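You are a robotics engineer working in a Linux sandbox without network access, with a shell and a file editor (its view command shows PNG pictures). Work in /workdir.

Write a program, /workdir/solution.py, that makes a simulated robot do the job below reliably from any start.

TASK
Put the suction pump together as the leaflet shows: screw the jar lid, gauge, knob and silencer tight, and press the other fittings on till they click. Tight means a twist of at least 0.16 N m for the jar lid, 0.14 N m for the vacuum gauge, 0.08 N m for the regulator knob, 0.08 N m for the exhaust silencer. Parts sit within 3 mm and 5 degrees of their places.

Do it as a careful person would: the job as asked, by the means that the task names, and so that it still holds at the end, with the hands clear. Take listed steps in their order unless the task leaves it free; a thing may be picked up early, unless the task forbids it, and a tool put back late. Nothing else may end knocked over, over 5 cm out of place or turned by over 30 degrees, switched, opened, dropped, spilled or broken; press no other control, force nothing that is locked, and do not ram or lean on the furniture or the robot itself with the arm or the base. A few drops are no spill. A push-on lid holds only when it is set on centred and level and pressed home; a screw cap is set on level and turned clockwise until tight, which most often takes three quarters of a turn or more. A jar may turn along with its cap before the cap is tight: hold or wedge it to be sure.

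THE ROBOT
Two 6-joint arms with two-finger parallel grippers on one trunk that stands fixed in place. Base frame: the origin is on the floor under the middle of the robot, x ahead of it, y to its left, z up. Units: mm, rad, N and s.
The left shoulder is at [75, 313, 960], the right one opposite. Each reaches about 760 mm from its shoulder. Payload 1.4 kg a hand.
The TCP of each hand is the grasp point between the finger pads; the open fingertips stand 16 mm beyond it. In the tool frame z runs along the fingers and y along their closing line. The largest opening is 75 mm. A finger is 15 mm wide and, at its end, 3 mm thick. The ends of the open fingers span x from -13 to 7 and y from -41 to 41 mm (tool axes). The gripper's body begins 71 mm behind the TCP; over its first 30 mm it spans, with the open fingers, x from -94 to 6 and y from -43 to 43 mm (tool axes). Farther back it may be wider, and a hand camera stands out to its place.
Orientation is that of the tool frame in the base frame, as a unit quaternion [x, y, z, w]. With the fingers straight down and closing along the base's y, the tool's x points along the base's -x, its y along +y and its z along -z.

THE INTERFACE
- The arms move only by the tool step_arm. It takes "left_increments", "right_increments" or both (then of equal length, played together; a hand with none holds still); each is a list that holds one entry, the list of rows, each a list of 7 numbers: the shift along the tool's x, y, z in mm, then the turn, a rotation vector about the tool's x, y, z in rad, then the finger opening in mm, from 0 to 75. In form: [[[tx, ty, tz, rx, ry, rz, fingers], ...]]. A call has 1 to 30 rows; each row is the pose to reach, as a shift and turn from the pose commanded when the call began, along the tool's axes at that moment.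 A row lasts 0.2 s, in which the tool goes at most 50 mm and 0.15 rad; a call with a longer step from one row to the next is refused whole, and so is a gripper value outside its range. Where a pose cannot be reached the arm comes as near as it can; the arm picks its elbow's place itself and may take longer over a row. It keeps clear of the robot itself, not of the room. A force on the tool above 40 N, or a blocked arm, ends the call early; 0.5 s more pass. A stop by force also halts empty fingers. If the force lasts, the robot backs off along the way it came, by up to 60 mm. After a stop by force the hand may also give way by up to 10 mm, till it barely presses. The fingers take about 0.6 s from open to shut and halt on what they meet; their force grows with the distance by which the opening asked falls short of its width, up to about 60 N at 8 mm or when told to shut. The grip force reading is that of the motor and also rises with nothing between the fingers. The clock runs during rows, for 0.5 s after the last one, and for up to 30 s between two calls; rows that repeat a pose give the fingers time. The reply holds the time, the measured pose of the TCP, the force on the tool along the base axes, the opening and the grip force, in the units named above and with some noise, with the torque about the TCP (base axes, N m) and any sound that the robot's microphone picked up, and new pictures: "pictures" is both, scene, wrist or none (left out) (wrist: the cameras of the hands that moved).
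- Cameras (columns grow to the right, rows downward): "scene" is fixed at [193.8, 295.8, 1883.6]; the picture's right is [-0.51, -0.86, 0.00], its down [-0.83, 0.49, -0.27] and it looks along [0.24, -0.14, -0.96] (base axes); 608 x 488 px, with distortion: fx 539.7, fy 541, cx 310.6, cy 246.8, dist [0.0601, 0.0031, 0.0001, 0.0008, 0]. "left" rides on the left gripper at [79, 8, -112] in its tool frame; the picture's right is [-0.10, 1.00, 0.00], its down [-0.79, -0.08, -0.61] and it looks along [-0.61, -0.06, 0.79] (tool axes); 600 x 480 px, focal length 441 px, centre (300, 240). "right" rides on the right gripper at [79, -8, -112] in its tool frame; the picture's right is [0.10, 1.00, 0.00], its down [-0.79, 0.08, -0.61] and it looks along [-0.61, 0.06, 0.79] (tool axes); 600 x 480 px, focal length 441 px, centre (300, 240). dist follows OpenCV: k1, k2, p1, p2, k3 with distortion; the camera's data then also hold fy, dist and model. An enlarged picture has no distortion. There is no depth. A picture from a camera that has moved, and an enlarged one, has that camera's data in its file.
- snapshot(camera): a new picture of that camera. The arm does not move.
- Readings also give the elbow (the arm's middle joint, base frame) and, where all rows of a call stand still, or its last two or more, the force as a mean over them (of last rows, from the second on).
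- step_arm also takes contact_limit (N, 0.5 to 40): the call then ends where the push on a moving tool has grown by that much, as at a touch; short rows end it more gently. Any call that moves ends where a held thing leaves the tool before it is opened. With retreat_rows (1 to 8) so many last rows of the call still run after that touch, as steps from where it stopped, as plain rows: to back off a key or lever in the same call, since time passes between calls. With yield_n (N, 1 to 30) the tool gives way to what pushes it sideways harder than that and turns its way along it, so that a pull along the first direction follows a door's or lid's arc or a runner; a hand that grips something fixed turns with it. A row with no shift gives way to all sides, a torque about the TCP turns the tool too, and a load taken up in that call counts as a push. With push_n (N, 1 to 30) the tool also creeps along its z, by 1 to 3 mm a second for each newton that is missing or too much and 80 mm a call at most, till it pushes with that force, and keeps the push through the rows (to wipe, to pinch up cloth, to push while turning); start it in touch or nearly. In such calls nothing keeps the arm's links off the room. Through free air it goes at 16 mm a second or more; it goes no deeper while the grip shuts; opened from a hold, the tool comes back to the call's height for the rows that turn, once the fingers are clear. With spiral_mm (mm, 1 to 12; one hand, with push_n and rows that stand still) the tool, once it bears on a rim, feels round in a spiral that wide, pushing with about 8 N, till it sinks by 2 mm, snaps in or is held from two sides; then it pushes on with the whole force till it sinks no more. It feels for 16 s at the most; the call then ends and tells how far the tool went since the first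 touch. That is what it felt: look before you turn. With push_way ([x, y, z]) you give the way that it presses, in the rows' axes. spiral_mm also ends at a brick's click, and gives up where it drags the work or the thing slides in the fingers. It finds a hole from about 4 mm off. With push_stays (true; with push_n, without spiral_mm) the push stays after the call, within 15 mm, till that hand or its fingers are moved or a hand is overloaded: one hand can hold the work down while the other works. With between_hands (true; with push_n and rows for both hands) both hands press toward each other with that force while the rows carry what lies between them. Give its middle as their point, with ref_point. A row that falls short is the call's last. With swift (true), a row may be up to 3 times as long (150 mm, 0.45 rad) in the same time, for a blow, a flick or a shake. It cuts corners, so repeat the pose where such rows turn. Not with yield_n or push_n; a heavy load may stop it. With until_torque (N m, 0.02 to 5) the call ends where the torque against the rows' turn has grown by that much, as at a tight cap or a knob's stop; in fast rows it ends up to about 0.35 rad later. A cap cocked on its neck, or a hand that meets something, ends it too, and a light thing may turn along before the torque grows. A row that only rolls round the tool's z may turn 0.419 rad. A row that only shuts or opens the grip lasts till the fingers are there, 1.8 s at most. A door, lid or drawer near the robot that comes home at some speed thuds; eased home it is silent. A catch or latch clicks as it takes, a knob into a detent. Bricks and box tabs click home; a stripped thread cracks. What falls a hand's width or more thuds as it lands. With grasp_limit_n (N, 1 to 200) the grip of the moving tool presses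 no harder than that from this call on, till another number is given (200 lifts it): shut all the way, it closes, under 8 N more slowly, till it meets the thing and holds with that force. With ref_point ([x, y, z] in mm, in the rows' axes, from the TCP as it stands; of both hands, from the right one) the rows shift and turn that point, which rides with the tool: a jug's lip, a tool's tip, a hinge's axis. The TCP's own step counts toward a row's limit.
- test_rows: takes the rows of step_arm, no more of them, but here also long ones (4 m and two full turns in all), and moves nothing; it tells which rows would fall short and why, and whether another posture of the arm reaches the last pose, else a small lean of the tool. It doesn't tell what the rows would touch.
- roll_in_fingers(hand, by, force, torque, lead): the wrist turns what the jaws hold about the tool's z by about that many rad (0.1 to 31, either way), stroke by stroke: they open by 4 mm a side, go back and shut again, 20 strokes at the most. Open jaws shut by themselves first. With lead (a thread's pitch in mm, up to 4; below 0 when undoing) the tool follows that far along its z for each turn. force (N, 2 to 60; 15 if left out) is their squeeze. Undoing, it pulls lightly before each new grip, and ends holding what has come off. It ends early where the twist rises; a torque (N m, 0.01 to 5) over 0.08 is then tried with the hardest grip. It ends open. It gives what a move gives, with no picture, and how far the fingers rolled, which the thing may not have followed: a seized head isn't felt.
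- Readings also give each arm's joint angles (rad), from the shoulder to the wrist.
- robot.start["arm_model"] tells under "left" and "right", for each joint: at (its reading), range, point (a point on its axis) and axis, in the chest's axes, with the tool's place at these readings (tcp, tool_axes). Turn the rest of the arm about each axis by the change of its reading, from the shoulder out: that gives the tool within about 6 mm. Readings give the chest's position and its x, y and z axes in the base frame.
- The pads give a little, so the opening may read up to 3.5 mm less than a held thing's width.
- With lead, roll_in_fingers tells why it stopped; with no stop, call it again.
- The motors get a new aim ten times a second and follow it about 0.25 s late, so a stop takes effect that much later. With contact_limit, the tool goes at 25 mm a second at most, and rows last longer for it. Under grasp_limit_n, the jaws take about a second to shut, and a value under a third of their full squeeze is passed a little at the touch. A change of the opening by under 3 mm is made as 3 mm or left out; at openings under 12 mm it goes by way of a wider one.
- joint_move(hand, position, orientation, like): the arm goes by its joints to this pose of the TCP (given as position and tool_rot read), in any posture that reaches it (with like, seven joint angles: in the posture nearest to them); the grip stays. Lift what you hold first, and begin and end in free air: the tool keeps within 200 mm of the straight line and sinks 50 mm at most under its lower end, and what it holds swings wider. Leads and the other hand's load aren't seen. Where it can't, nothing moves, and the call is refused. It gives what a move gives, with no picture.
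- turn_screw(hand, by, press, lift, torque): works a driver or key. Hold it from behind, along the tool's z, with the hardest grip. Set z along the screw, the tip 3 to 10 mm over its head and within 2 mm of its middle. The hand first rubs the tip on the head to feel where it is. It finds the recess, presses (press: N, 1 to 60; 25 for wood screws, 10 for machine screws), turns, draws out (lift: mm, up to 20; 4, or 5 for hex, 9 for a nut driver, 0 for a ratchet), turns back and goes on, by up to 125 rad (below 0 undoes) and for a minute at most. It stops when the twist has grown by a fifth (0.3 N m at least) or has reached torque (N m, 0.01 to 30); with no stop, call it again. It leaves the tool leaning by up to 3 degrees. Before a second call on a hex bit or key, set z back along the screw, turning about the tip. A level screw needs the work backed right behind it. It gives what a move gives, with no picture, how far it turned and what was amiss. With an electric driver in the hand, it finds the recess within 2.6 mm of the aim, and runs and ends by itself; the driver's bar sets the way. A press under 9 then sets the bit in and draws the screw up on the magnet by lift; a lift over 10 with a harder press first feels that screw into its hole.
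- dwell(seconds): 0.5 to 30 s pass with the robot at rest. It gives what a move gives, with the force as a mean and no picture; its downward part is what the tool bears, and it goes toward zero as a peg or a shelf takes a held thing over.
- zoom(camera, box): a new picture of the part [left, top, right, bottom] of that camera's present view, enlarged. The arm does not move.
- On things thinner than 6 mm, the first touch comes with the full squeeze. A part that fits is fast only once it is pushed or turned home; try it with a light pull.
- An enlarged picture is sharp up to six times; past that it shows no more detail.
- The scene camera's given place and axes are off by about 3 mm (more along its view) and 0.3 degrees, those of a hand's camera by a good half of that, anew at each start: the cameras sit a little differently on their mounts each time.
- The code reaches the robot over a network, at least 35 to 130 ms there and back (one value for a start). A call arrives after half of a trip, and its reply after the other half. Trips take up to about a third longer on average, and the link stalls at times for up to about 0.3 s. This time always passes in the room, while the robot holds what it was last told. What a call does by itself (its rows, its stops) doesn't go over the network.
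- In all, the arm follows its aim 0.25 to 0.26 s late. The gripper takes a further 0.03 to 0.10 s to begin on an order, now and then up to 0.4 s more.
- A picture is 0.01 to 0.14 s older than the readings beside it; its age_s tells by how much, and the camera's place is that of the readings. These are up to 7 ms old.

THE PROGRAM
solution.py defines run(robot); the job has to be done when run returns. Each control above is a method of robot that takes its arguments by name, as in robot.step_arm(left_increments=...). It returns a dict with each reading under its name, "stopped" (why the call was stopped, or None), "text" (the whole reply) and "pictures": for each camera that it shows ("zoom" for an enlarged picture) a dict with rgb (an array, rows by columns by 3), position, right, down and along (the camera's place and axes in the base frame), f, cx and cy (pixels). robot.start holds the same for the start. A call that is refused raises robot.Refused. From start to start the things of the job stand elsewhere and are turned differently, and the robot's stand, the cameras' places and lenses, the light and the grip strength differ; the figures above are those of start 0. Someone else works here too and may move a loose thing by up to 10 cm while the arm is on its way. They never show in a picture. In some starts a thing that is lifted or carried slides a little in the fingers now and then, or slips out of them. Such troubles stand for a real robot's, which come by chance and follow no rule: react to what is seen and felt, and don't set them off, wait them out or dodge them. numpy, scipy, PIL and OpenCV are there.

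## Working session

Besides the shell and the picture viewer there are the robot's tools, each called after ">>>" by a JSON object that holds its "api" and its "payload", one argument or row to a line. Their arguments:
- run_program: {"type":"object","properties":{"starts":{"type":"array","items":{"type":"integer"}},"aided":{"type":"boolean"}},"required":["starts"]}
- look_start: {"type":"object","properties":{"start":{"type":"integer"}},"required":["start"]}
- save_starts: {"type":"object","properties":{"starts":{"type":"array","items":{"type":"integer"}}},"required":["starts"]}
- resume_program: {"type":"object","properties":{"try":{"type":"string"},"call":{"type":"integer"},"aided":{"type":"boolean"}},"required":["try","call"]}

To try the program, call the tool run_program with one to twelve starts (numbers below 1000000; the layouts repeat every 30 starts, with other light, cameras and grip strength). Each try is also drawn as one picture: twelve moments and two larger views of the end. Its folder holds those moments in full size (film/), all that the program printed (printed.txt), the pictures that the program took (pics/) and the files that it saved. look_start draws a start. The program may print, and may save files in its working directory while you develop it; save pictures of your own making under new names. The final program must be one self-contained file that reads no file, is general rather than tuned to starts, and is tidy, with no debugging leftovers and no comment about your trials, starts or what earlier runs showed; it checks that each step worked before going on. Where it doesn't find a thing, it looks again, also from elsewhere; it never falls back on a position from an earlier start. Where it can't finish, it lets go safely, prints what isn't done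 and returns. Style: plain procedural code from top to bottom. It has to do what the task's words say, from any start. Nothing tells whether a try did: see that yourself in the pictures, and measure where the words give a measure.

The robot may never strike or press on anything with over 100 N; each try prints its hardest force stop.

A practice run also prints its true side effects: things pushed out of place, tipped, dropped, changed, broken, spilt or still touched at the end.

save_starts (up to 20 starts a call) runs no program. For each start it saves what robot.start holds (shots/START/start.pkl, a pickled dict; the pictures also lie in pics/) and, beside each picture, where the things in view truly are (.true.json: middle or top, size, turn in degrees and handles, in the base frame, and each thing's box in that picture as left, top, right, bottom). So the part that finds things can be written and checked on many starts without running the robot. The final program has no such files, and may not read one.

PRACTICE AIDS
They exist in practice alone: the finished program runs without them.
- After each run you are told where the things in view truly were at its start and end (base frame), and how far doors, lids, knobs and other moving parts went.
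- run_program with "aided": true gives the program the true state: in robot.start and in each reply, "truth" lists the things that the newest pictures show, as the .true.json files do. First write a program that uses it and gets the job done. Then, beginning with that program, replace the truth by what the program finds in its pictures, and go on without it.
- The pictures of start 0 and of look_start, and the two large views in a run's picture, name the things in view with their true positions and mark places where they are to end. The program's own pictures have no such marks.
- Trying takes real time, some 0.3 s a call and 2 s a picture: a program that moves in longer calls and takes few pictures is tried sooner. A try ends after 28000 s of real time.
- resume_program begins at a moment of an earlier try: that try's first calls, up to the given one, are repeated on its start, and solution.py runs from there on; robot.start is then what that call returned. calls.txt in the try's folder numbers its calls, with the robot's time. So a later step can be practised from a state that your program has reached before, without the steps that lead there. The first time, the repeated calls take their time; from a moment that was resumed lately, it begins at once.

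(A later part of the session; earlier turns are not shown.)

```bash
cd /workdir && cat src/f_plan.py
```

```text
# ---------------------------------------------------------------- how each part is held and where it goes

ANY, ACROSS = tuple(range(24)), (0, 12)
STEP = np.pi / 12
CHANGES = ("hand over", "set down", "hand over and back")
LEANS = np.radians((-150, -130, -110, -90, -70, -50, -33, -22, -11, 0, 10, 20, 30, 40, 48, 55, 63, 75, 90, 110, 130, 150, 180))


def hold(at, width, sides=ANY, cost=0.0, final=True, slack=26, roll=0.0):
    """A place for the pads on a part, the azimuths (in steps) that suit it, and whether the part can be fitted so."""
    return {"frame": pose(rot_x(roll), at), "width": width, "sides": list(sides), "cost": cost, "final": final, "slack": slack}


def job(way, on, at, entry, rest, holds, squeeze=30, stands=True):
    """How a part is fitted, on what and where, and how far above that it first touches and comes to rest."""
    return {"way": way, "on": on, "at": np.array(at, float), "entry": entry, "rest": rest, "holds": holds, "squeeze": squeeze,
            "stands": stands}


JOBS = {
    "jar": job("set", "pump", POCKET, 35, 0, [hold((0, 0, 70), 56, (0, 6, 12, 18)), hold((0, 0, 95), 48, cost=1)], 25),
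    "cage": job("set", "jar", (0, 0, 64), 36, 0, [hold((0, 0, 48), 24, slack=12), hold((0, 0, 12), 24, final=False)], 20),
    "ball": job("lay", "cage", (0, 0, 49), 1, 3, [hold((0, 0, 11), 16)], 15),
    "gasket": job("lay", "cage", (0, 0, 38), 10, 7, [hold((0, 0, 5.5), 47), hold((0, 0, 8.5), 47, cost=0.7)], 5),
    "lid": job("screw", "jar", (0, 0, 89.6), 17.5, 4, [hold((0, 0, 15), 58)]),
    "silencer": job("screw", "pump", SILENCER_STUD, 11.5, 4,
                    [hold((0, 0, 30), 25), hold((0, 0, 21), 25, cost=0.5), hold((0, 0, 37), 25, cost=1.5), hold((0, 0, 6), 21, final=False),
                     hold((0, 0, 20), 40, ACROSS, 1.5, False, roll=np.pi / 2)]),
    "knob": job("screw", "pump", KNOB_STUD, 11.5, 8, [hold((0, 0, 21), 28), hold((0, 0, 3), 19.4, final=False)]),
    "gauge": job("screw", "pump", GAUGE_STUD, 11.5, 3, [hold((0, 0, 22), 43.6), hold((0, 0, 2), 22.8, final=False)]),
    "elbow": job("press", "lid", (0, -20.3, 26.3), 13.5, 8,
                 [hold((0, 0, 17), 14, (5, 6, 7, 17, 18, 19)), hold((0, -6.5, 19), 27, ACROSS, cost=1)]),
    "filter": job("press", "pump", FILTER_PORT, 12.2, 8, [hold((0, 0, 42.5), 10.8), hold((0, 0, 22), 44, cost=0.3)], stands=False),
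    "holster": job("set", "pump", HOLSTER_SOCKET, 24.7, 0,
                   [hold((0, 0, 72), 23.6), hold((0, 0, 82), 23.6, cost=0.5), hold((0, 0, 30), 23.6, final=False)]),
    "pipe": job("press", "pump", (-46.3, 0, DECK + 32), 14, 8,
                [hold((0, 0, 41.3), 11.8, ACROSS), hold((-41.5, 0, 10), 15.4, final=False), hold((41.5, 0, 10), 18, final=False)]
                + [hold((x, 0, 41.3), 11.8, ACROSS, 0.5, False, roll=np.pi / 2) for x in (-24, 24)]),
    "wand": job("set", "holster", (0, 0, 4), 81, 0, [hold((0, 0, 109), 14.8), hold((0, 0, 80), 14.8, final=False)], stands=False),
    "handle": job("press", "pump", (45.15, 59.9, DECK), 15.1, 9,
                  [hold((0, 0, 57), 17.4, ACROSS)] + [hold((x, 0, z), 15.8, final=False) for x in (-42, 42) for z in (23, 38)]
                  + [hold((x, 0, 58), 14, ACROSS, 0.5, False, roll=np.pi / 2) for x in (-23, 23)], stands=False),
}


def seat_poses(name):
    """The poses, alike by symmetry, in which a part may be put on."""
    base = pose_of(JOBS[name]["on"]) @ pose(None, JOBS[name]["at"])
    period = STEP if JOBS[name]["way"] == "screw" else KINDS[name]["period"] or STEP
    return base @ pose(rot_z(np.arange(0, 6.28, period)))


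def grasps_of(name):
    """Tool poses in a part's frame, by hold, lean and azimuth."""
    R = rot_z(STEP * np.arange(24)) @ rot_y(-LEANS)[:, None] @ DOWN
    return np.array([place["frame"] @ pose(R, -R @ PAD) for place in JOBS[name]["holds"]])


def grasp_on(name):
    """The tool's pose in the frame of the part that it holds."""
    return inverse(world["things"][name]["pose"])


def grasp_costs(name):
    """What each grasp costs in itself; infinite where it doesn't suit or the hand would meet the part."""
    grasps = grasps_of(name)
    costs = np.full(grasps.shape[:3], np.inf)
    for k, place in enumerate(JOBS[name]["holds"]):
        balls = carried(grasps[k][:, place["sides"]], hand_balls(place["width"] + 3))
        costs[k][:, place["sides"]] = np.where(gap_to(balls, name, np.eye(4), 2) > -1, place["cost"], np.inf)
    return costs


def backed(T, distance=40):
    return T @ pose(None, (0, 0, -distance))


def pose_costs(hand, T, width, without):
    """What it costs to have the tool at each pose and to back out of it; infinite where it can't."""
    q = joints_at(hand, T)
    room = np.minimum(joint_room(hand, q), joint_room(hand, joints_at(hand, backed(T))))
    low = carried(T, BODY_BALLS)
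    usable = (room > 0) & ((low[..., 2] - low[..., 3]).min(-1) > TABLE_Z + 3)
    costs = np.full(room.shape, np.inf)
    if usable.any():
        T, q, balls = T[usable], q[usable], hand_balls(width + 10)
        at, behind = arm_balls(hand, q, balls), carried(backed(T), balls)
        grown = at + np.where(at[..., 3:] > 10, (0, 0, 0, 4), 0)
        beside = np.minimum(clearance(at + (0, 0, 9, 0), without, 14), clearance(behind, without, 14))
        downward = np.arccos(np.clip(-T[:, 2, 2], -1, 1))
        cost = (downward ** 2 + 0.4 * (q[:, 4] - np.pi / 2) ** 2 + 0.08 * q[:, 5] ** 2 + 0.05 / (room[usable] + 0.03)
                + 6 / np.maximum(beside, 1))
        costs[usable] = np.where((clearance(grown, without, 2) > -1.5) & (beside > 2) & (trunk_gap(behind) > 3), cost, np.inf)
    return costs


def lifting_costs(hand, T, rise):
    """Nothing where the tool can go straight up from each pose, else infinite."""
    return np.where(joint_room(hand, joints_at(hand, shifted(T, rise * UP))) > 0, 0, np.inf)


def stroke_lengths(costs):
    """For each azimuth, how many steps the tool can turn clockwise from there."""
    free = np.stack([np.roll(costs, k, -1) < np.inf for k in range(13)])
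    return np.maximum(np.cumprod(free, 0).sum(0) - 1, 0)


def fitting_costs(hand, name, T, width):
    """What it costs to fit a part with the tool at poses that are listed by azimuth along the last axis."""
    work = JOBS[name]
    costs = pose_costs(hand, T, width, [name]) + lifting_costs(hand, T, work["entry"] + 24)
    if work["way"] == "screw":
        costs[stroke_lengths(costs) < 1] = np.inf
    if work["way"] == "press":
        levers = np.nan_to_num(np.linalg.norm(jacobian(hand, joints_at(hand, T), PAD)[..., 2, 3:], axis=-1))
        costs += (levers / 170) ** 8
    return costs


def seat_costs(hand, name):
    """What it costs to fit a part with each grasp."""
    grasps, seats = grasps_of(name), seat_poses(name)
    costs = np.full(grasps.shape[:3], np.inf)
    for k, place in enumerate(JOBS[name]["holds"]):
        if place["final"]:
            costs[k] = fitting_costs(hand, name, seats[0] @ grasps[k], place["width"])
    if name == "ball":
        return np.full(costs.shape, costs.min())
    return np.min([np.roll(costs, k, -1) for k in range(0, 24, 24 // len(seats))], 0) + grasp_costs(name)


def pick_costs(hand, name, T):
    """What it costs to pick a part at pose T up with each grasp."""
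    grasps, costs = grasps_of(name), grasp_costs(name)
    for k, place in enumerate(JOBS[name]["holds"]):
        suits = costs[k] < np.inf
        tools = T @ grasps[k][suits]
        costs[k][suits] += pose_costs(hand, tools, place["width"], [name]) + lifting_costs(hand, tools, 50)
    return costs


def cheapest(costs, count):
    """The indices of the least finite costs, best first."""
    order = np.argsort(costs, axis=None)[:count]
    return [np.unravel_index(k, costs.shape) for k in order if costs.flat[k] < np.inf]


def best_seat(hand, name):
    """Which of a held part's seat poses suits the arm best, or None."""
    held, width = world["things"][name]["pose"], arms[hand]["opening"]
    if name == "ball":
        grasps = grasps_of(name)[0]
        for index in cheapest(fitting_costs(hand, name, seat_poses(name)[0] @ grasps, width), 1):
            R = grasps[index][:3, :3].T
            put(name, pose(R, apply(held, SHAPES[name]["middle"]) - R @ SHAPES[name]["middle"]), hand)
            return 0
    costs = fitting_costs(hand, name, shifted(seat_poses(name), UP) @ inverse(held), width - 2)
    return costs.argmin() if arms[hand]["hold"]["final"] and costs.min() < np.inf else None


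def plan_strokes(name):
    """The hand, the grasp and the angle of the longest easy stroke for screwing a started part down."""
    tools, width = pose_of(name) @ grasps_of(name)[0], JOBS[name]["holds"][0]["width"]
    costs = np.array([pose_costs(hand, tools, min(width + 8, 65), [name]) for hand in HANDS]) + grasp_costs(name)[0]
    worst = np.maximum.accumulate([np.roll(costs, k, -1) for k in range(13)])[1:]
    for steps, k, *index in cheapest(worst + 30 / np.arange(1, 13)[:, None, None, None], 1):
        return HANDS[k], (0, *index), STEP * (steps + 1)
    raise Setback("no hand can turn it")


# ---------------------------------------------------------------- changing the grasp


def ways_to_rest(name, grasp):
    """The turns in which a held part can lie or stand, the one in which the tool comes most steeply first."""
    rests = KINDS[name]["rests"][0 if JOBS[name]["stands"] else 1:]
    spins = rot_z(np.arange(0, 6.28, KINDS[name]["period"] or STEP))
    rests = [min(R @ spins, key=lambda R: R[2] @ grasp[:3, 2]) for R in rests]
    return sorted(rests, key=lambda R: R[2] @ grasp[:3, 2])


def plan_setting_down(hand, name, grasp, width, R, seats=None):
    """A free pose in which a hand can set a part down, tilted by R, and from which it can go to its seats; or None."""
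    places = world["random"].uniform((180, -450, 0), (680, 600, 0), (2500, 3))
    places = places[work_area(places, -30)]
    places[:, 2] = floor_height(places)
    reach = np.linalg.norm((SHAPES[name]["corners"] - SHAPES[name]["middle"]) @ R[:2].T, axis=1).max()
    around = places[:, None] + np.vstack([circle(reach + 14, 16), circle(reach / 2, 6)])
    free = ((floor_height(around) == places[:, 2:]).all(1)
            & (clearance(np.concatenate([around + 7 * UP, 0 * around[..., :1]], -1), [name], 7) > 6))
    if not free.any():
        return None
    T = np.array([resting_pose(name, rot_z(world["random"].uniform(0, 2 * np.pi)) @ R, place) for place in places[free]])
    costs = pose_costs(hand, T @ grasp, width, [name]) + lifting_costs(hand, T @ grasp, 40) + np.abs(T[:, 1, 3]) / 150
    options = []
    for index in cheapest(costs, 30):
        onward = min((pick_costs(each, name, T[index]) + seats[each]).min() for each in HANDS) if seats else 0
        if onward < np.inf:
            options.append((costs[index] + onward, T[index]))
        if len(options) == 4:
            break
    return min(options, key=lambda option: option[0], default=(0, None))[1]


def room_beside(name, grasp, width, costs):
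    """Adds to the costs of a second hand's grasps what the nearness of the first hand costs."""
    first = carried(grasp, np.vstack([hand_balls(width), hand_balls(width + 10)[:2 * len(FINGER_BALLS)]]))
    grasps, costs = grasps_of(name), costs.copy()
    for k, place in enumerate(JOBS[name]["holds"]):
        apart = length(place["frame"][:3, 3] - apply(grasp, PAD)) > 14
        costs[k][(grasps[k][..., :3, 2] @ grasp[:3, 2] > 0.3) | (not apart)] = np.inf
        usable = costs[k] < np.inf
        if usable.any():
            balls = hand_balls(place["width"] + 14)
            balls[:, 3] *= 1.4
            gaps = gap_between(carried(grasps[k][usable], balls), first)
            costs[k][usable] += np.where(gaps > 2.5, 15 / np.maximum(gaps, 1), np.inf)
    return costs


def plan_meeting(hand, grasp, second):
    """A pose in the air at which both hands reach a part with their grasps, or None."""
    random = world["random"]
    T = pose(Rotation.from_quat(random.normal(size=(6000, 4))).as_matrix(), random.uniform((300, -120, 880), (520, 120, 1150), (6000, 3)))
    tools = {hand: T @ grasp, OTHER[hand]: T @ second}
    q = {each: joints_at(each, tools[each]) for each in HANDS}
    room = np.min([joint_room(each, joints_at(each, backed(tools[each], distance))) for each in HANDS for distance in (0, 45)], 0)
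    for index in cheapest(np.where(room > 0.04, T[:, 2, 3] / 1500 - np.minimum(room, 0.25), np.inf), 40):
        balls = [arm_balls(each, q[each][index], BODY_BALLS) for each in HANDS]
        gaps = [min(clearance(own), trunk_gap(own), gap_between(own[:10], other)) for own, other in (balls, balls[::-1])]
        if min(gaps) > 35 and clearance(np.c_[T[index][None, :3, 3], 50]) > 40:
            return T[index]
    return None


def plan_handing_over(hand, name, grasp, width, seats, and_back):
    """The other hand's grasp and the part's pose for handing it over to be fitted, or to be handed back; or None."""
    costs = grasp_costs(name) + world["random"].uniform(0, 1, seats[hand].shape) if and_back else seats[OTHER[hand]]
    for index in cheapest(room_beside(name, grasp, width, costs), 8):
        second, place = grasps_of(name)[index], JOBS[name]["holds"][index[0]]
        T = plan_meeting(hand, grasp, second)
        if T is not None and (not and_back or plan_handing_over(OTHER[hand], name, second, place["width"], seats, False)):
            return index, T
    return None


def plan_change(way, hand, name, grasp, width, seats):
    """The other hand's grasp (None to set the part down) and the part's pose for one way of changing grasps, or None."""
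    if way != "set down":
        return plan_handing_over(hand, name, grasp, width, seats, way == "hand over and back")
    for R in ways_to_rest(name, grasp)[:2]:
        T = plan_setting_down(hand, name, grasp, width, R, seats) if R[2] @ grasp[:3, 2] < -0.2 else None
        if T is not None:
            return None, T
    return None


def choose_grasp(name):
    """The hand and grasp with which to pick a part up: one that also fits it, or else one that can be changed."""
    seats = {hand: seat_costs(hand, name) for hand in HANDS}
    picks = np.array([pick_costs(hand, name, pose_of(name)) for hand in HANDS])
    direct = picks + [seats[hand] for hand in HANDS]
    if direct.min() > picks.min() + min(seats[hand].min() for hand in HANDS) + 4:
        picks += world["random"].uniform(0, 1, picks.shape)
        for way in CHANGES:
            for k, *index in cheapest(np.where(picks == picks.min(-1, keepdims=True), picks, np.inf), 6 if way == "set down" else 40):
                index = tuple(index)
                if plan_change(way, HANDS[k], name, grasps_of(name)[index], JOBS[name]["holds"][index[0]]["width"], seats):
                    return HANDS[k], index, way
    for k, *index in cheapest(direct, 1):
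        return HANDS[k], tuple(index), None
    raise Setback("no grasp suits it")
```

```bash
cd /workdir && cat src/g_hands.py src/h_main.py
```

```text
# ---------------------------------------------------------------- looking closely

IN_HAND = (1, 0.3, 1, 0.006, 0.02, 0.006)
SLID = (8, 0.5, 8, 0.03, 0.3, 0.03)
OFFERED = (5, 5, 5, 0.02, 0.02, 0.02)
SEATED = (1, 1, 3, 0.02, 0.02, 0.05)
TURNING = FIXED[:5] + (0.1,)


def anchors():
    """The things whose places are sure, with how far each may still be off."""
    fitted = {name: TURNING if name == "lid" else FIXED for name in world["fitted"]}
    return {**dict.fromkeys(LANDMARKS, SETTLED), **fitted}


def refit(name, view, spread, wider):
    """Fits a thing to a view near where it was, or farther off if that is clearly better. Returns how well it fits."""
    was = pose_of(name)
    near = best_of(name, [was], [view], spread, MEDIUM)
    kept = dict(world["things"][name])
    far = best_of(name, [was], [view], wider, WIDE)
    if far < near + 0.1:
        world["things"][name] = kept
    return max(near, far)


def look(hand):
    """Takes a picture, and corrects by it the pose of the arm and of what it holds."""
    view = snap(hand)
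    if held_by(hand):
        refit(held_by(hand), view, IN_HAND, SLID)
    support = fit([view], anchors())
    shares, counts = np.array([support[name] for name in ["pump"] + world["fitted"]]).T
    if counts.sum() > 100 and shares @ counts < 0.18 * counts.sum():
        world["lost"]["pump"] = middle_of("pump")
        raise Setback("the pump has moved")
    arms[hand]["error"] = view["error"]
    return view


def look_round(place):
    """Pictures of a place from several sides, by the hand that is busy or else the nearer one."""
    hand, views = min(HANDS, key=lambda each: 0 if held_by(each) else length(shoulder(each) - place)), []
    clear_away(OTHER[hand])
    for _ in range(4):
        look_from_elsewhere(hand, np.r_[place[:2], floor_height(place) + 30], views, None if held_by(hand) else 75, 260)
    return views


def search(name):
    """Looks for a thing round the place where it was last, and then all over the table."""
    place = world["lost"].pop(name, None)
    world["unseen top"] = TABLE_Z + 100
    try:
        views = [] if place is None else look_round(place)
        if name == "pump":
            best_of(name, [pose_of(name)] + guesses(name, views)[:2], views, STANDING, WIDEST)
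        fit(views, anchors())
        if name != "pump" and not (views and find(name, views)):
            for hand in HANDS:
                clear_away(OTHER[hand])
                views += scan(hand)
            fit(views, anchors())
            find(name, views)
    finally:
        world["unseen top"] = TABLE_Z - 60


# ---------------------------------------------------------------- fine moves

LANDING = np.array([0.002, 0.004, 0.004, 0.003, 0.003, 0.003])


def trim(hand, goal, point, weights):
    """Brings the tool nearer to a goal pose with as few joints as will do, while friction holds the others."""
    arm, offset, stuck = arms[hand], pose(None, apply(inverse(goal), point)), np.zeros(6)
    weights = np.array(weights)
    for _ in range(4):
        here, before = tool_pose(arm), arm["q"]
        miss = weights * difference(goal @ offset, here @ offset)
        effects = weights[:, None] * jacobian(hand, true_joints(hand), offset[:3, 3])
        options = [(miss @ miss - 0.6, None)]
        for count in (1, 2, 3, 4):
            for joints in map(list, combinations(range(6), count)):
                step = np.zeros(6)
                step[joints] = np.linalg.lstsq(effects[:, joints], miss, rcond=None)[0]
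                options.append((((effects @ step - miss) ** 2).sum() + ((effects * LANDING)[:, joints] ** 2).sum() / 2, step))
        step = min(options, key=lambda option: option[0])[1]
        if step is None:
            return
        lead = np.sign(step) * (1 + 0.25 * np.maximum(stuck * np.sign(step), 0))
        drive(hand, [holding(hand, before + step, lead)] * 2)
        stuck += np.sign(step) * (np.abs(arm["q"] - before) < 0.4 * np.abs(step))


def bear(hand, force):
    """Makes the arm, where it is, push down with a force."""
    arm = arms[hand]
    arm["push"] = -force * UP
    goal = holding(hand, arm["q"])
    drive(hand, np.vstack([np.linspace(arm["command"], goal, 4)[1:], goal]))


def clear_away(hand):
    if length(true_joints(hand) - PARKED) > 0.3:
        travel(hand, PARKED, rest=0)


# ---------------------------------------------------------------- taking and letting go


def roomy_opening(T, name, width, slack):
    """The widest useful opening at which the fingers keep clear of other things."""
    openings = np.minimum(width + np.linspace(slack, 10, 4), 75)
    gaps = [clearance(carried(shifted(T, 9 * UP), hand_balls(opening)), [name], 5) for opening in openings]
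    return float(openings[np.argmax(gaps)])


def approach(hand, name, index):
    """Brings the open hand to just short of a grasp, and looks."""
    goal, place = pose_of(name) @ grasps_of(name)[index], JOBS[name]["holds"][index[0]]
    slack = 14 if parent_of(name) in HANDS else place["slack"]
    travel(hand, joints_at(hand, backed(goal)), roomy_opening(goal, name, place["width"], slack))
    return look(hand)


def take(hand, name, index):
    """Closes a hand, which has approached a part, on it."""
    arm, grasp, place = arms[hand], grasps_of(name)[index], JOBS[name]["holds"][index[0]]
    goal = pose_of(name) @ grasp
    glide(hand, [backed(goal, 30), goal])
    if length(difference(goal, tool_pose(arm))[:3]) > 12:
        raise Setback("something is in the hand's way")
    trim(hand, goal, apply(goal, PAD), (0.6, 0.6, 0.6, 20, 20, 20))
    held = inverse(tool_pose(arm)) @ pose_of(name)
    set_grip(hand, 0, JOBS[name]["squeeze"])
    if not -5 < arm["opening"] - place["width"] < 2.5:
        raise Setback(f"the fingers closed to {arm['opening']:.0f} mm, which isn't its width")
    centre = apply(held, place["frame"][:3, 3])
    squared = pose(swing(held[:3, :3] @ grasp[:3, 1], np.array([0, 1.0, 0])), centre * (1, 0, 1))
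    put(name, squared @ shifted(held, -centre), hand)
    arm["hold"] = place


def withdraw(hand):
    """Backs the hand off, or lifts it if it holds something, as far as it gains room by that."""
    T = tool_pose(arms[hand])
    ways = np.array([shifted(T, way * UP) if held_by(hand) else backed(T, way) for way in (60, 50, 40, 30, 15)])
    ways = ways[joint_room(hand, joints_at(hand, ways)) > -0.02]
    if len(ways):
        glide(hand, [ways[np.rint(arm_clearance(hand, joints_at(hand, ways)) / 4).argmax()]], 16, rest=2)


def let_go(hand, name, slack=20):
    set_grip(hand, roomy_opening(tool_pose(arms[hand]), name, arms[hand]["opening"] + 2, slack))
    withdraw(hand)


def pick(name):
    hand, index, world["change"] = choose_grasp(name)
    clear_away(OTHER[hand])
    view = approach(hand, name, index)
    was = middle_of(name)
    if best_of(name, [pose_of(name)], [view], RESTING, WIDE[1:]) < 0.7 * KINDS[name]["proof"]:
        lose(name)
        raise Setback("it isn't where it was")
    if length(middle_of(name) - was) > 8:
        raise Setback("it has shifted")
    take(hand, name, index)
    glide(hand, [shifted(tool_pose(arms[hand]), 45 * UP)], rest=0)


def hand_over(hand, name, index, T):
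    """Holds a part out at pose T, where the other hand takes it with a grasp."""
    travel(hand, joints_at(hand, T @ grasp_on(name)))
    look(hand)
    view = approach(OTHER[hand], name, index)
    held = dict(world["things"][name])
    best_of(name, [pose_of(name)], [view], OFFERED, WIDE)
    try:
        take(OTHER[hand], name, index)
    except Setback:
        world["things"][name] = held
        raise
    let_go(hand, name, 10)


def set_down(hand, name, T):
    """Sets a held part down at pose T."""
    travel(hand, joints_at(hand, shifted(T, 35 * UP) @ grasp_on(name)))
    look(hand)
    goal = T @ grasp_on(name)
    glide(hand, [shifted(goal, 8 * UP)], rest=0)
    glide(hand, [shifted(goal, -2 * UP)], 4)
    put(name, resting_pose(name, T[:3, :3], middle_of(name)))
    let_go(hand, name)


def change_grasp(hand, name):
    """Passes a part that can't be fitted as it is held to the other hand, or stands it where it can be taken anew."""
    seats = {each: seat_costs(each, name) for each in HANDS}
    for way in sorted(CHANGES, key=lambda way: way != world["change"]):
        plan = plan_change(way, hand, name, grasp_on(name), arms[hand]["hold"]["width"], seats)
        if plan:
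            world["change"] = None
            index, T = plan
            return set_down(hand, name, T) if index is None else hand_over(hand, name, index, T)
    lay_aside(hand, name)


def lay_aside(hand, name):
    """Lays a held part on a free place."""
    grasp = grasp_on(name)
    T = plan_setting_down(hand, name, grasp, arms[hand]["opening"], ways_to_rest(name, grasp)[0])
    if T is None:
        raise Setback("there is no free place for it")
    set_down(hand, name, T)


# ---------------------------------------------------------------- putting on

# The growth of torque (N m) that means tight, and the squeeze times width (N mm) that makes the pads slip at about twice that.
TIGHT, TWIST = 0.3, 1250


def tool_over(name, seat, height):
    return shifted(seat_poses(name)[seat], height * UP) @ grasp_on(name)


def offset_of(name):
    """Where a part is in relation to its seat."""
    return pose_of(name)[:3, 3] - seat_poses(name)[0][:3, 3]


def lead_in(hand, name, seat, aside):
    """Holds a part just over its seat, looks, and lets it down gently. Returns whether it went in."""
    entry, rest = JOBS[name]["entry"], JOBS[name]["rest"]
    glide(hand, [tool_over(name, seat, entry + 16), tool_over(name, seat, entry + 5)], rest=2)
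    look(hand)
    keyed = KINDS[name]["period"] and JOBS[name]["way"] != "screw"
    trim(hand, shifted(tool_over(name, seat, entry + 5), aside), pose_of(name)[:3, 3], (1.3, 1.3, 0.2, 35, 35, 50 if keyed else 1))
    if entry > rest + 20:
        glide(hand, [shifted(tool_over(name, seat, entry - 16), aside)], 4)
        if offset_of(name)[2] > entry - 4:
            return False
    glide(hand, [shifted(tool_over(name, seat, rest - 4), aside)], 7 if entry > rest + 20 else 4)
    return length(offset_of(name)[:2]) < 4 and offset_of(name)[2] < max(entry + 1, rest + 2)


def press_home(hand, name):
    """Pushes a part down; one that clicks harder and harder until it does. Returns whether it went home."""
    clicks = JOBS[name]["way"] == "press"
    if clicks:
        set_grip(hand, 0)
    world["heard"] = ""
    for force in (7, 14, 20, 25, 30, 34, 38) if clicks else (7, 12):
        bear(hand, force)
        if "snap" in world["heard"] or not 0.5 * force - 5 < arms[hand]["force"][2] < 33:
            break
    bear(hand, 0)
    return "snap" in world["heard"] if clicks else abs(offset_of(name)[2]) < 4


def turn(hand, name, T, angles, pace, rest=0, **options):
    """Takes the tool round a part's seat, through angles counted clockwise from pose T. Returns whether torque stopped it."""
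    centre = pose(None, seat_poses(name)[0][:3, 3])
    poses = centre @ pose(rot_z(-angles)) @ inverse(centre) @ T
    return drive(hand, commands_along(hand, joints_at(hand, poses), pace, rest), **options)


def start_thread(hand, name, seat):
    """Turns a part on to its thread under a light push. Returns whether it then withstands a light pull."""
    arm, T = arms[hand], shifted(tool_over(name, seat, 0), offset_of(name))
    costs = pose_costs(hand, shifted(seat_poses(name), UP) @ grasp_on(name), arm["opening"] - 2, [name])
    arm["push"] = -4 * UP
    turn(hand, name, T, np.linspace(0.05, STEP * np.clip(stroke_lengths(costs)[seat], 1, 3), 8), 25, until_torque=TIGHT)
    arm["push"] = 0 * UP
    if JOBS[name]["on"] == "pump":
        T = tool_pose(arm)
        glide(hand, [shifted(T, 9 * UP)], 5)
        if tool_pose(arm)[2, 3] - T[2, 3] > 5:
            return False
    bear(hand, 0)
    return True


def put_on(hand, name, seat):
    """Brings a held part to its seat, presses it home or starts its thread, and lets it go."""
    work = JOBS[name]
    travel(hand, joints_at(hand, tool_over(name, seat, work["entry"] + 22)))
    look(hand)
    for attempt in range(6):
        aside = rot_z(2.4 * attempt) @ (0.9 * np.sqrt(max(attempt - 1, 0)), 0, 0)
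        if not lead_in(hand, name, seat, aside):
            continue
        if work["way"] == "lay" or (start_thread(hand, name, seat) if work["way"] == "screw" else press_home(hand, name)):
            put(name, shifted(seat_poses(name)[seat], -46 * UP if name == "ball" else 0))
            pass_to(name, work["on"])
            return let_go(hand, name)
    raise Setback("it doesn't go in")


def tighten(name):
    """Screws a started part down stroke by stroke, until two strokes running end at the torque of a tight thread."""
    hand, index, angle = plan_strokes(name)
    arm, width = arms[hand], JOBS[name]["holds"][0]["width"]
    clear_away(OTHER[hand])
    approach(hand, name, index)
    T, wide, stops = shifted(pose_of(name), 2.5 * UP) @ grasps_of(name)[index], min(width + 18, 75), 0
    glide(hand, [backed(T, 30), T])
    for _ in range(int(9 * 2 * np.pi / angle)):
        set_grip(hand, 0, TWIST / width)
        if abs(arm["opening"] - width) > 5:
            lose(name)
            raise Setback("it has come off its thread")
        stopped = turn(hand, name, T, np.linspace(0.05, angle, 30), 25 if stops else 42, until_torque=TIGHT)
        stops = stops + 1 if stopped else 0
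        if stops == 2:
            let_go(hand, name)
            return hand
        set_grip(hand, wide)
        reached = angle / 2 - wrapped(heading(tool_pose(arm) @ inverse(T)) + angle / 2)
        turn(hand, name, T, np.linspace(reached, 0, 30), 70, rest=1, swift=True)
    raise Setback("it doesn't get tight")

# ---------------------------------------------------------------- the job


def check_ball(hand):
    """Looks down the cage for the ball."""
    mouth = seat_poses("ball")[0][:3, 3]
    goal = viewpoint(hand, mouth, (180, 280), lambda q, sight: sight[:, 2] + 0.01 * np.linalg.norm(q - arms[hand]["q"], axis=1))
    if goal is None:
        raise Setback("the cage can't be looked into")
    travel(hand, goal)
    view = look(hand)
    uv = project(view, apply(inverse(camera_pose(view)), mouth + np.vstack([circle(r, 16) for r in (3, 6, 8)])))
    return (sample(colour_features(view["image"])[..., 0], uv) > 0.25).mean() > 0.08


def check_seat(hand, name):
    """Looks at a part that has just been put on. Returns whether it sits as it should."""
    view, on = look(hand), JOBS[name]["on"]
    seat = shifted(pose_of(name), -offset_of(name))
    if name == "lid":
        best_of(name, seat_poses(name), [view], TURNING, NARROW)
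        seat = pose_of(name)
    share = best_of(name, [seat], [view], SEATED, MEDIUM)
    seen, offset = pose_of(name), offset_of(name)
    put(name, inverse(pose_of(on)) @ seat, on)
    print("   seat", name, round(share, 2), offset.round(1), np.degrees(tilt(seen)).round(1))
    return share > 0.2


def finish(name, hand):
    """Tightens a part that is on its seat if it is screwed, and checks it."""
    if JOBS[name]["way"] == "screw":
        hand = tighten(name)
    if not (check_ball(hand) if name == "ball" else check_seat(hand, name)):
        lose(name)
        raise Setback("it isn't on its seat")
    world["fitted"].append(name)


def recover():
    """Brings both hands back into free air after a setback."""
    for hand in sorted(HANDS, key=lambda each: held_by(each) is not None):
        arm, name = arms[hand], held_by(hand)
        if arm["push"].any():
            bear(hand, 0)
        if name and arm["opening"] < arm["hold"]["width"] - 7:
            lose(name)
        if not held_by(hand) and arm["grip"] < arm["opening"] - 3:
            set_grip(hand, min(arm["opening"] + 14, 75))
        if arm_clearance(hand, true_joints(hand)) < 12:
            withdraw(hand)


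def advance(name):
    """Takes a part one step further: finds it, picks it up, changes the grasp on it, puts it on or finishes it."""
    holder = parent_of(name)
    if "pump" in world["lost"]:
        search("pump")
    elif name not in world["things"]:
        search(name)
    elif holder is None:
        pick(name)
    elif holder in HANDS:
        clear_away(OTHER[holder])
        seat = None if world["change"] else best_seat(holder, name)
        if seat is None:
            change_grasp(holder, name)
        else:
            put_on(holder, name, seat)
    else:
        finish(name, min(HANDS, key=lambda hand: length(pose_of(hand)[:3, 3] - middle_of(name))))


def attempt(what, step, *arguments):
    """Runs a step, and tells of a setback in it. Returns whether there was none."""
    try:
        step(*arguments)
    except (Setback, world["robot"].Refused) as setback:
        print(f"{what}: {setback}")
        return False
    return True


def assemble(name):
    searches = 0
    for _ in range(20):
        searches = 0 if name in world["things"] else searches + 1
        if name in world["fitted"] or searches > 2:
            return
        if not attempt(name, advance, name):
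            attempt("backing off", recover)
    if parent_of(name) in HANDS:
        attempt(name, lay_aside, parent_of(name), name)


def run(robot):
    begin(robot)
    if attempt("looking round", survey) or attempt("looking round again", survey):
        for name in PARTS:
            if JOBS[name]["on"] in ["pump"] + world["fitted"]:
                assemble(name)
    for hand in HANDS:
        attempt("parking", clear_away, hand)
    missing = [name for name in PARTS if name not in world["fitted"]]
    print("Not fitted: " + ", ".join(missing) if missing else "The pump is assembled.")
```

```bash
cd /workdir && cat dev/h.py dev/wrap.py dev/full.py dev/s.py dev/lk.py dev/ed.py dev/dry.py; cat solution.py; nproc
```

```text
"""dev harness: exec all src files into the caller's namespace"""
import glob,pickle,sys,time,os
for _f in sorted(glob.glob('/workdir/src/*.py')): exec(compile(open(_f).read(),_f,'exec'))
np.set_printoptions(precision=2,suppress=True,linewidth=200)
from PIL import Image
LONG={'pump':'pump unit','jar':'collection jar','cage':'float cage','ball':'float ball','gasket':'jar gasket','holster':'wand holster','wand':'suction wand','lid':'jar lid','elbow':'patient elbow','filter':'bacteria filter','pipe':'link pipe','gauge':'vacuum gauge','knob':'regulator knob','silencer':'exhaust silencer','handle':'carrying handle','jar tray':'jar tray','fittings tray':'fittings tray','leaflet':'suction pump leaflet'}
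CN='BARE TEAL CREAM DARK BLUE BRASS WHITE GREY GLASS RED ORANGE YELLOW GREEN PURPLE SKY BRONZE STEEL BLACK PAPER'.split()
def hcat(ims):
    h=max(i.shape[0] for i in ims)
    return np.hstack([np.pad(i,((0,h-i.shape[0]),(0,3),(0,0))) for i in ims])
def vcat(ims):
    h=max(i.shape[1] for i in ims)
    return np.vstack([np.pad(i,((0,3),(0,h-i.shape[1]),(0,0))) for i in ims])
def grid(ims,cols): return vcat([hcat(ims[i:i+cols]) for i in range(0,len(ims),cols)])
def show(im,name='/workdir/v/a.png'): Image.fromarray(im).save(name)
def drawn(view,names=None,scale=1,box=None,fingers=False,spacing=3):
    im=np.clip(255*(np.maximum(view['image'],0)/170)**0.75,0,255).astype(np.uint8)
    o=np.zeros(2)
    if box is not None:
        cx,cy,r=box;o=np.rint([cx-r,cy-r]);r=int(r)
        im=cv2.warpAffine(im,np.array([[1,0,-o[0]],[0,1,-o[1]]],float),(2*r,2*r))
    im=cv2.resize(im,None,fx=scale,fy=scale,interpolation=cv2.INTER_CUBIC)
    C=inverse(camera_pose(view))
    ls=[outline(view,SHAPES[n],C@pose_of(n,view),solids_in(view,[n]),spacing) for n in (world['things'] if names is None else names) if n in world['things']]
    if fingers: ls.append(outline(view,view['fingers'],inverse(mount(view['hand'])),[],4,False))
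    for l in ls:
        for u in ((l['uv']-o+0.5)*scale).astype(int):
            if 0<=u[0]<im.shape[1]-1 and 0<=u[1]<im.shape[0]-1:
                im[u[1],u[0]]=(255,0,255)
                if scale>1.9: im[u[1]:u[1]+2,u[0]:u[0]+2]=(255,0,255)
    return im
def crop(view,name,size=300,names=None,pad=1.15):
    P=apply(inverse(camera_pose(view))@pose_of(name,view),SHAPES[name]['middle']);u=project(view,P);r=int(np.clip(pad*SHAPES[name]['radius']*view['f']/max(P[2],30),25,300))
    return drawn(view,[name] if names is None else names,size/2/r,(u[0],u[1],r))
def truth_pose(t,name):
    R=rot_z(np.radians(t['yaw']));p=np.array(t['centre'])-R@SHAPES[name]['middle'];p[2]=t['foot_top_z'][0]
    return pose(R,p)
def blank():
    world.clear();world['things']={}
    for h in HANDS: arms[h]=dict(hand=h,calibration=np.zeros(len(CALIBRATION_SPREAD)),gain=np.ones(3,np.float32),error=np.zeros(6),lag=np.zeros(6),levers=np.zeros(6),q=np.array([-.7,-.15,1.9,1.4,1.57,0]),opening=75)
def load009(st):
    truth,out=pickle.load(open(f'/workdir/runs/009_start{st}/z.pkl','rb'))
    blank();views=[]
    for h,T,r in out:
        q=np.delete(r[h+'_joint angles'],2);a=arms[h]
        a['lag']=np.clip(a['lag']+(q-a['q'])/.003,-1,1);a['q']=q;a['levers']=weight_levers(h,q);a['opening']=r[h+'_opening']
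        views.append(make_view(h,r['pictures'][h]))
    for h in HANDS: balance_colours(h,[v for v in views if v['hand']==h])
    return truth,views
def load011(st):
    truth,out=pickle.load(open(f'/workdir/runs/011_start{st}/z.pkl','rb'))
    blank();views=[]
    for h,T,r,n,z in out:
        q=np.delete(r[h+'_joint angles'],2);a=arms[h]
        a['lag']=np.clip(a['lag']+(q-a['q'])/.003,-1,1);a['q']=q;a['levers']=weight_levers(h,q);a['opening']=r[h+'_opening']
        views.append(make_view(h,r['pictures'][h]));views[-1].update(target=n,zoom=z,opening=a['opening'],cam={k:v for k,v in r['pictures'][h].items() if k!='rgb'})
    for h in HANDS: balance_colours(h,[v for v in views if v['hand']==h])
    return truth,views
def report(views):
    for h in HANDS:
        c=arms[h]['calibration'];k=np.array([1,1,1,1e3,1e3,1e3])
        print('   ',(c[OFFSET]*1e3).round(),(c[PLAY]*1e3).round(1),(c[MOUNT]*k).round(1),(c[ROOT]*k).round()[:5],(c[SAG][1:5]*1e3).round(),'err',(np.std([v['error'] for v in views if v['hand']==h],0)*1e3).round(1))
def zoomed(v):
    z=v['zoom'];s=z['f']/v['f'];c=np.array([z['cx'],z['cy']])-.5;h,w=z['rgb'].shape[:2]
    M=np.array([[s,0,c[0]-s*v['c'][0]],[0,s,c[1]-s*v['c'][1]]])
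    return {**v,'f':z['f'],'c':c,'error':v['error'].copy(),'image':cv2.GaussianBlur(z['rgb'].astype(np.float32),(0,0),0.7)*arms[v['hand']]['gain'],'clear':cv2.warpAffine(v['clear'].astype(np.uint8),M,(w,h))>0}

def loadcal(st,tag='cal'):
    truth,views=load011(st) if st in (0,2,6,10) else load009(st)
    w,a,errs=pickle.load(open(f'/workdir/dev/{tag}{st}.pkl','rb'));world.update(w);arms.update(a)
    for v,e in zip(views,errs): v['error']=e
    return truth,views
def savecal(st,views,tag='cal'): pickle.dump((world,arms,[v['error'] for v in views]),open(f'/workdir/dev/{tag}{st}.pkl','wb'))
STARTS=(0,2,6,10,1,3,4,5,7,8,9,11,13,15,18)
ORDER=('ball','gasket','lid','knob','wand','silencer','elbow','pipe','jar','holster','cage','filter','gauge','handle')
def versus(truth,n):
    t=truth[LONG[n]];tray='jar tray' if t['centre'][1]>100 else 'fittings tray';G=truth_pose(truth[tray],tray)@inverse(pose_of(tray))
    T=G@pose_of(n);d=apply(T,SHAPES[n]['middle'])-t['centre']
    return d,np.degrees(tilt(T))-t.get('tilt',0),np.degrees(wrapped(heading(T)-np.radians(t['yaw']),KINDS[n]['period'])) if KINDS[n]['period'] else 0
def loadraw(st):
    f=sorted(glob.glob(f'/workdir/runs/01[45]_start{st}/z.pkl')+glob.glob(f'/workdir/data/scan{st}.pkl'))[-1]
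    truth,raw=pickle.load(open(f,'rb'));blank();views=[];world.update({'unseen top':900,'random':np.random.default_rng(0),'heard':''})
    for h,a,p in raw:
        arms[h].update(a);arms[h]['opening']=float(a['opening']);views.append(make_view(h,p))
    for h in HANDS: balance_colours(h,[v for v in views if v['hand']==h]);arms[h].update(q=PARKED.copy(),grip=75)
    return truth,views
RAWS=(0,1,2,3,4,7,8,9,11,13)
def loadworld(st,tag):
    truth,views=loadraw(st)
    w,a,errs=pickle.load(open(f'/workdir/dev/{tag}{st}.pkl','rb'));world.update(w);arms.update(a)
    for v,e in zip(views,errs): v['error']=e
    return truth,views
"""dev wrapper: exec after h.py. Proxy logs all calls; checkpoints; diagnostics."""
import json,copy,traceback
class Proxy:
    def __init__(s,robot): s.r=robot;s.start=robot.start;s.Refused=robot.Refused;s.n=0;s.log={};s.t=robot.start.get('t',0);s.real=0;s.last=robot.start;s.truth={t['name']:t for t in robot.start.get('truth',[])};s.fresh=set()
    def __getattr__(s,name):
        def call(**kw):
            t0=time.time();s.n+=1
            r=getattr(s.r,name)(**kw);s.real+=time.time()-t0;s.t=r.get('t',s.t)
            if 'truth' in r: s.fresh={t['name'] for t in r['truth']}
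            for t in r.get('truth',[]): s.truth[t['name']]=t
            s.log[s.n]=(name,kw,{k:v for k,v in r.items() if k!='pictures'})
            if name!='snapshot':
                s.last=r
                x=[l[:110] for l in r['text'].splitlines() if 'torque grew' not in l and not l.startswith(('left_','right_','chest','t:','left joints','right joints'))]
                if x: say('TEXT',*x)
            return r
        return call
def say(*a): print('%4.0f #%d'%(world['robot'].t,world['robot'].n),*a,flush=True)
def state(): return copy.deepcopy(({k:v for k,v in world.items() if k not in('robot','views')},arms))
def checkpoint():
    R=world['robot'];pickle.dump((state(),R.n,R.truth),open(f'cp_{R.n}.pkl','wb'))
def restore(robot,path):
    (w,a),n,truth=pickle.load(open(path,'rb'));world.update(w);arms.update(a);world['robot']=robot;robot.n=n;robot.truth={**truth,**robot.truth}
LOOKS={};MOVES=[];NOW=[None]
def off_truth(n):
    tr=world['robot'].truth
    if n is None or LONG[n] not in world['robot'].fresh or n not in world['things']: return ''
    ref=min(LANDMARKS,key=lambda l:length(middle_of(l)-middle_of(n)))
    if LONG[ref] not in tr: return ''
    t=tr[LONG[n]];G=truth_pose(tr[LONG[ref]],ref);G[2,3]=TABLE_Z;T=G@inverse(pose_of(ref))@pose_of(n)
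    return 'd%s tilt %.0f/%s'%((apply(T,SHAPES[n]['middle'])-t['centre']).round().astype(int),np.degrees(tilt(T)),t.get('tilt'))
def wrap(name,after=None,before=None):
    f=globals()[name]
    def g(*a,**k):
        x=before(*a,**k) if before else None
        r=f(*a,**k)
        if after: after(r,x,*a,**k)
        return r
    globals()[name]=g
SUP={}
wrap('fit',lambda r,x,*a,**k:SUP.update(r))
def _looked(view,before,hand):
    n=world['robot'].n;m=held_by(hand)
    LOOKS[n]=({**view,'image':view['image'].astype(np.float16)},before,state(),NOW[0],copy.deepcopy(world['robot'].truth))
    say('look',hand[0],'pump %.2f/%d'%SUP['pump'],*(['held %.2f/%d'%SUP[m]] if m else []),off_truth(NOW[0]),'e%d'%(1e3*np.abs(view['error']).max()))
wrap('look',_looked,lambda *a:state())
def _drove(r,x,hand,commands,*_,**o):
    a=arms[hand];MOVES.append(dict(n=world['robot'].n,hand=hand,q0=x[0],c0=x[1],q=a['q'].copy(),c=a['command'].copy(),push=a['push'].copy(),rows=len(commands),by=sys._getframe(2).f_code.co_name))
wrap('drive',_drove,lambda hand,*a,**k:(arms[hand]['q'].copy(),arms[hand]['command'].copy()))
def _miss(hand,goal,point,weights):
    o=pose(None,apply(inverse(goal),point));return difference(goal@o,tool_pose(arms[hand])@o)
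wrap('trim',lambda r,x,*a:say('trim',x[0][:3].round(1),'->',_miss(*a)[:3].round(1),'%.1fdeg'%np.degrees(length(_miss(*a)[3:5])),world['robot'].n-x[1]),lambda *a:(_miss(*a),world['robot'].n))
COUNT={}
def _adv(name):
    COUNT[name]=COUNT.get(name,0)+1;COUNT.setdefault(name+'t',world['robot'].t);checkpoint()
    assert COUNT[name]<13 and world['robot'].t-COUNT[name+'t']<330,'abort'
    NOW[0]=name;say('==',name,parent_of(name) if name in world['things'] else 'MISSING')
wrap('advance',None,_adv)
wrap('choose_grasp',lambda r,x,n:say('grasp',r[0],r[1][0],round(np.degrees(LEANS[r[1][1]])),r[1][2],r[2]))
wrap('plan_strokes',lambda r,x,n:say('strokes',r[0],round(np.degrees(LEANS[r[1][1]])),round(np.degrees(r[2]))))
wrap('take',lambda r,x,h,n,i:say('took',arms[h]['opening'],x),lambda h,n,i:'%.2f/%d '%SUP[n]+off_truth(n))
wrap('lead_in',lambda r,x,h,n,*a:say('lead_in',r,offset_of(n).round(1),'F',arms[h]['force'].round()))
wrap('bear',lambda r,x,h,f,*a:say('bear',f,offset_of(NOW[0]).round(1) if held_by(h) else '','%.1fdeg'%np.degrees(tilt(pose_of(NOW[0]))) if held_by(h) else '','F',arms[h]['force'].round()))
wrap('turn',lambda r,x,h,n,T,an,*a,**k:k.get('swift') or say('turn',r,'%.0f/%.0f'%(np.degrees(-heading(tool_pose(arms[h])@inverse(T)))%360,np.degrees(an[-1])),'Mz',world['robot'].last[h+'_moment'][2],'grip',world['robot'].last[h+'_grip_force']))
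def _surveyed(r,x):
    tr=world['robot'].truth
    say('survey',[n for n in PARTS if n not in world['things']],[(n,np.r_[versus(tr,n)].round().tolist()) for n in PARTS if tr and n in world['things'] and LONG[n] in tr and (length(versus(tr,n)[0])>5 or abs(versus(tr,n)[1])>4 or abs(versus(tr,n)[2])>6)])
wrap('survey',_surveyed)
def dump():
    pickle.dump(LOOKS,open('looks.pkl','wb'));pickle.dump((MOVES,world['robot'].log),open('log.pkl','wb'))
_run=run
def dev_run(robot,body=None):
    robot=Proxy(robot);sys.stdout=open('o.txt','w');t0=time.time()
    try: (body or _run)(robot)
    except Exception: print('\n'.join(l for l in traceback.format_exc().splitlines() if l.strip(' ~^') and '<string>' not in l)[-500:])
    say('end; real %.0f in calls %.0f'%(time.time()-t0,robot.real));dump();sys.stdout.flush()
def resume(path,names):
    def body(robot):
        restore(robot,glob.glob('/workdir/runs/%s*/cp_%s.pkl'%tuple(path.split(':')))[0])
        for name in names: assemble(name)
    return lambda robot:dev_run(robot,body)
run=dev_run
exec(open('/workdir/dev/h.py').read());exec(open('/workdir/dev/wrap.py').read())
def run(robot): dev_run(robot)
"""s.py RUN: one line per part"""
import sys,glob,re
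for d in sorted(sum([glob.glob(f'/workdir/runs/{a}*/o.txt') for a in sys.argv[1:]],[])):
    print('##',d.split('/')[3],end='');cur=None;turns=0
    for l in open(d):
        l=l.rstrip();m=re.match(r' *(\d+) #(\d+) (\S+) ?(.*)',l)
        if not m:
            s=re.match(r'   seat \w+ (.*)',l)
            print(' seat',re.sub(r' +',' ',s[1]),end='') if s else print(' !'+l[:100].split(': ',1)[-1]+'!' if not l.startswith(('  ','Trace','Not','The')) else '\n'+l[:130],end='');continue
        t,n,k,r=m.groups();w=r.split()
        if k=='turn':
            turns+=int(w[1].split('/')[0])%359
            if w[0]=='True': print(' T%d'%turns,end='')
        elif k=='==':
            if w[0]!=cur: cur=w[0];turns=0;print(f'\n{t}s #{n} {cur}:',end='')
            if w[1]=='MISSING': print(f' SEARCH#{n}',end='')
            if w[1] in('left','right'): print(f' {w[1][0].upper()}#{n}',end='')
        elif k=='grasp': print(' %s%s/%s%s'%(w[0][0],w[1],w[2],'' if w[4]=='None' else '('+' '.join(w[4:])+')'),end='')
        elif k=='lead_in': print(' in%.0f'%float(r.split('[')[1].split(']')[0].split()[2]) if w[0]=='True' else ' MISS'+re.sub(r' +',' ',r[r.index('['):r.index(']')+1]),end='')
        elif k=='bear' and int(w[0])>14: print(' %sN'%w[0],end='')
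        elif k=='TEXT': print(' <%s>'%r[:60].replace('heard: ',''),end='')
        elif k=='strokes': print(' st:%s/%s/%s'%(w[0][0],w[1],w[2]),end='')
        elif k in('survey','end;'): print('\n'+l if k=='end;' else l,end='')
    print()
"""lk.py RUN i j k: draw looks (call numbers); suffix c = crop round the current part"""
exec(open('/workdir/dev/h.py').read())
L=pickle.load(open(glob.glob(f'/workdir/runs/{sys.argv[1]}*/looks.pkl')[0],'rb'));ims=[]
ids=sys.argv[2:]
for i in ids:
    v,b,(w,a),n,tr=L[int(i.rstrip('cr'))];world.clear();world.update(w);arms.update(a);v['image']=v['image'].astype(np.float32)
    ims.append(crop(v,n,400,list(w['things']),1.8) if i[-1]=='c' else crop(v,n,400,[],1.8) if i[-1]=='r' else drawn(v,scale=1 if len(ids)<3 else 0.7))
if os.path.exists('/workdir/v/a.png'): os.remove('/workdir/v/a.png')
show(grid(ims,3))
"""tiny edit helper: with F('d') as f: f.sub(a,b); f.fn('name',text)"""
import glob,re
class F:
    def __init__(s,k): s.p=glob.glob(f'/workdir/src/{k}_*.py')[0] if '/' not in k else k;s.s=open(s.p).read()
    def __enter__(s): return s
    def __exit__(s,t,*a):
        if t is None: open(s.p,'w').write(s.s)
    def sub(s,a,b,n=1):
        assert s.s.count(a)==n,(s.s.count(a),a);s.s=s.s.replace(a,b)
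    def fn(s,name,text):
        m=re.search(r'^def %s\(.*?(?=\n\n\n|\n*\Z)'%name,s.s,re.S|re.M);assert m,name
        s.s=s.s[:m.start()]+text.strip('\n')+s.s[m.end():] if text else s.s[:m.start()]+s.s[m.end():].lstrip('\n')
"""dry.py ST..: planning-level run with an ideal robot and no vision"""
exec(open('/workdir/dev/h.py').read())
class Fake:
    class Refused(Exception): pass
    def __init__(s): s.q={h:PARKED.copy() for h in HANDS};s.o=dict.fromkeys(HANDS,75);s.t=0;s.turned=0;s.start=s.reply()
    def reply(s,stopped=None,text=''):
        r=dict(t=s.t,stopped=stopped,text=text)
        for h in HANDS: r.update({h+'_joint angles':np.insert(s.q[h],2,0),h+'_position':forward(h,s.q[h])[:3,3],h+'_opening':s.o[h],h+'_wrist_force':[0,0,5],h+'_moment':[0,0,0],h+'_grip_force':0})
        return r
    def joint_move(s,**k): return s.reply()
    def step_arm(s,**k):
        h='left' if 'left_increments' in k else 'right';rows=np.array(k[h+'_increments'][0]);s.t+=0.2*len(rows)+0.7
        T=forward(h,s.q[h])@pose(Rotation.from_rotvec(np.vstack([np.zeros(3),rows[:,3:6]])).as_matrix(),np.vstack([np.zeros(3),rows[:,:3]]));m=3 if k.get('swift') else 1
        assert len(rows)<=30 and np.linalg.norm(np.diff(T[:,:3,3],axis=0),axis=1).max()<=50*m and np.linalg.norm(rot_vector(T[1:,:3,:3]@np.swapaxes(T[:-1,:3,:3],1,2)),axis=1).max()<=0.15*m,'refused'
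        assert 0<=rows[:,6].min() and rows[:,6].max()<=75
        s.q[h]=joints_for(h,T[-1]);assert not np.isnan(s.q[h]).any()
        if rows[-1,6]>0: s.o[h]=rows[-1,6]
        elif 'grasp_limit_n' in k and WIDTH[0]: s.o[h]=WIDTH[0]-1
        if 'until_torque' in k:
            s.turned+=1
            if s.turned>2: return s.reply('torque')
        return s.reply()
WIDTH=[0]
def holding(hand,q,lead=0): return q
def look(hand): SUP.update({n:(1,1) for n in PARTS+LANDMARKS});return {'image':np.zeros(1),'error':np.zeros(6)}
def best_of(*a): return 1
def check_seat(*a): return True
def press_home(hand,name): return True
_cb=check_ball
def check_ball(hand):
    try: _cb(hand)
    except KeyError: return True
_st=start_thread
def start_thread(*a): world['robot'].r.turned=0;_st(*a);return True
def search(name): pass
exec(open('/workdir/dev/wrap.py').read())
def checkpoint(): pass
def state(): return None
wrap('take',lambda *a:WIDTH.__setitem__(0,0),lambda h,n,i:WIDTH.__setitem__(0,JOBS[n]['holds'][i[0]]['width']))
wrap('tighten',lambda *a:WIDTH.__setitem__(0,0),lambda n:WIDTH.__setitem__(0,JOBS[n]['holds'][0]['width']))
def setup(things):
    robot=Proxy(Fake());begin(robot);world['things'].update(copy.deepcopy(things));world['unseen top']=680;COUNT.clear()
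def things_of(st):
    f=sorted(glob.glob(f'/workdir/data/things{st}.pkl'))
    return pickle.load(open(f[0],'rb')) if f else pickle.load(open(f'/workdir/dev/sv{st}.pkl','rb'))[0]['things']
if __name__=='__main__':
    for st in sys.argv[1:]:
        os.makedirs(f'/workdir/runs/dry{st}_',exist_ok=True);sys.stdout=open(f'/workdir/runs/dry{st}_/o.txt','w');t0=time.time()
        try:
            setup(things_of(st))
            for n in PARTS: assemble(n)
        except Exception: print('\n'.join(l for l in traceback.format_exc().splitlines() if l.strip(' ~^') and '<string>' not in l)[-500:])
        say('end; real %.0f'%(time.time()-t0),[n for n in PARTS if n not in world['fitted']]);sys.stdout.flush()
exec(open('/workdir/dev/h.py').read());exec(open('/workdir/dev/wrap.py').read())
def run(robot): dev_run(robot)
2
```

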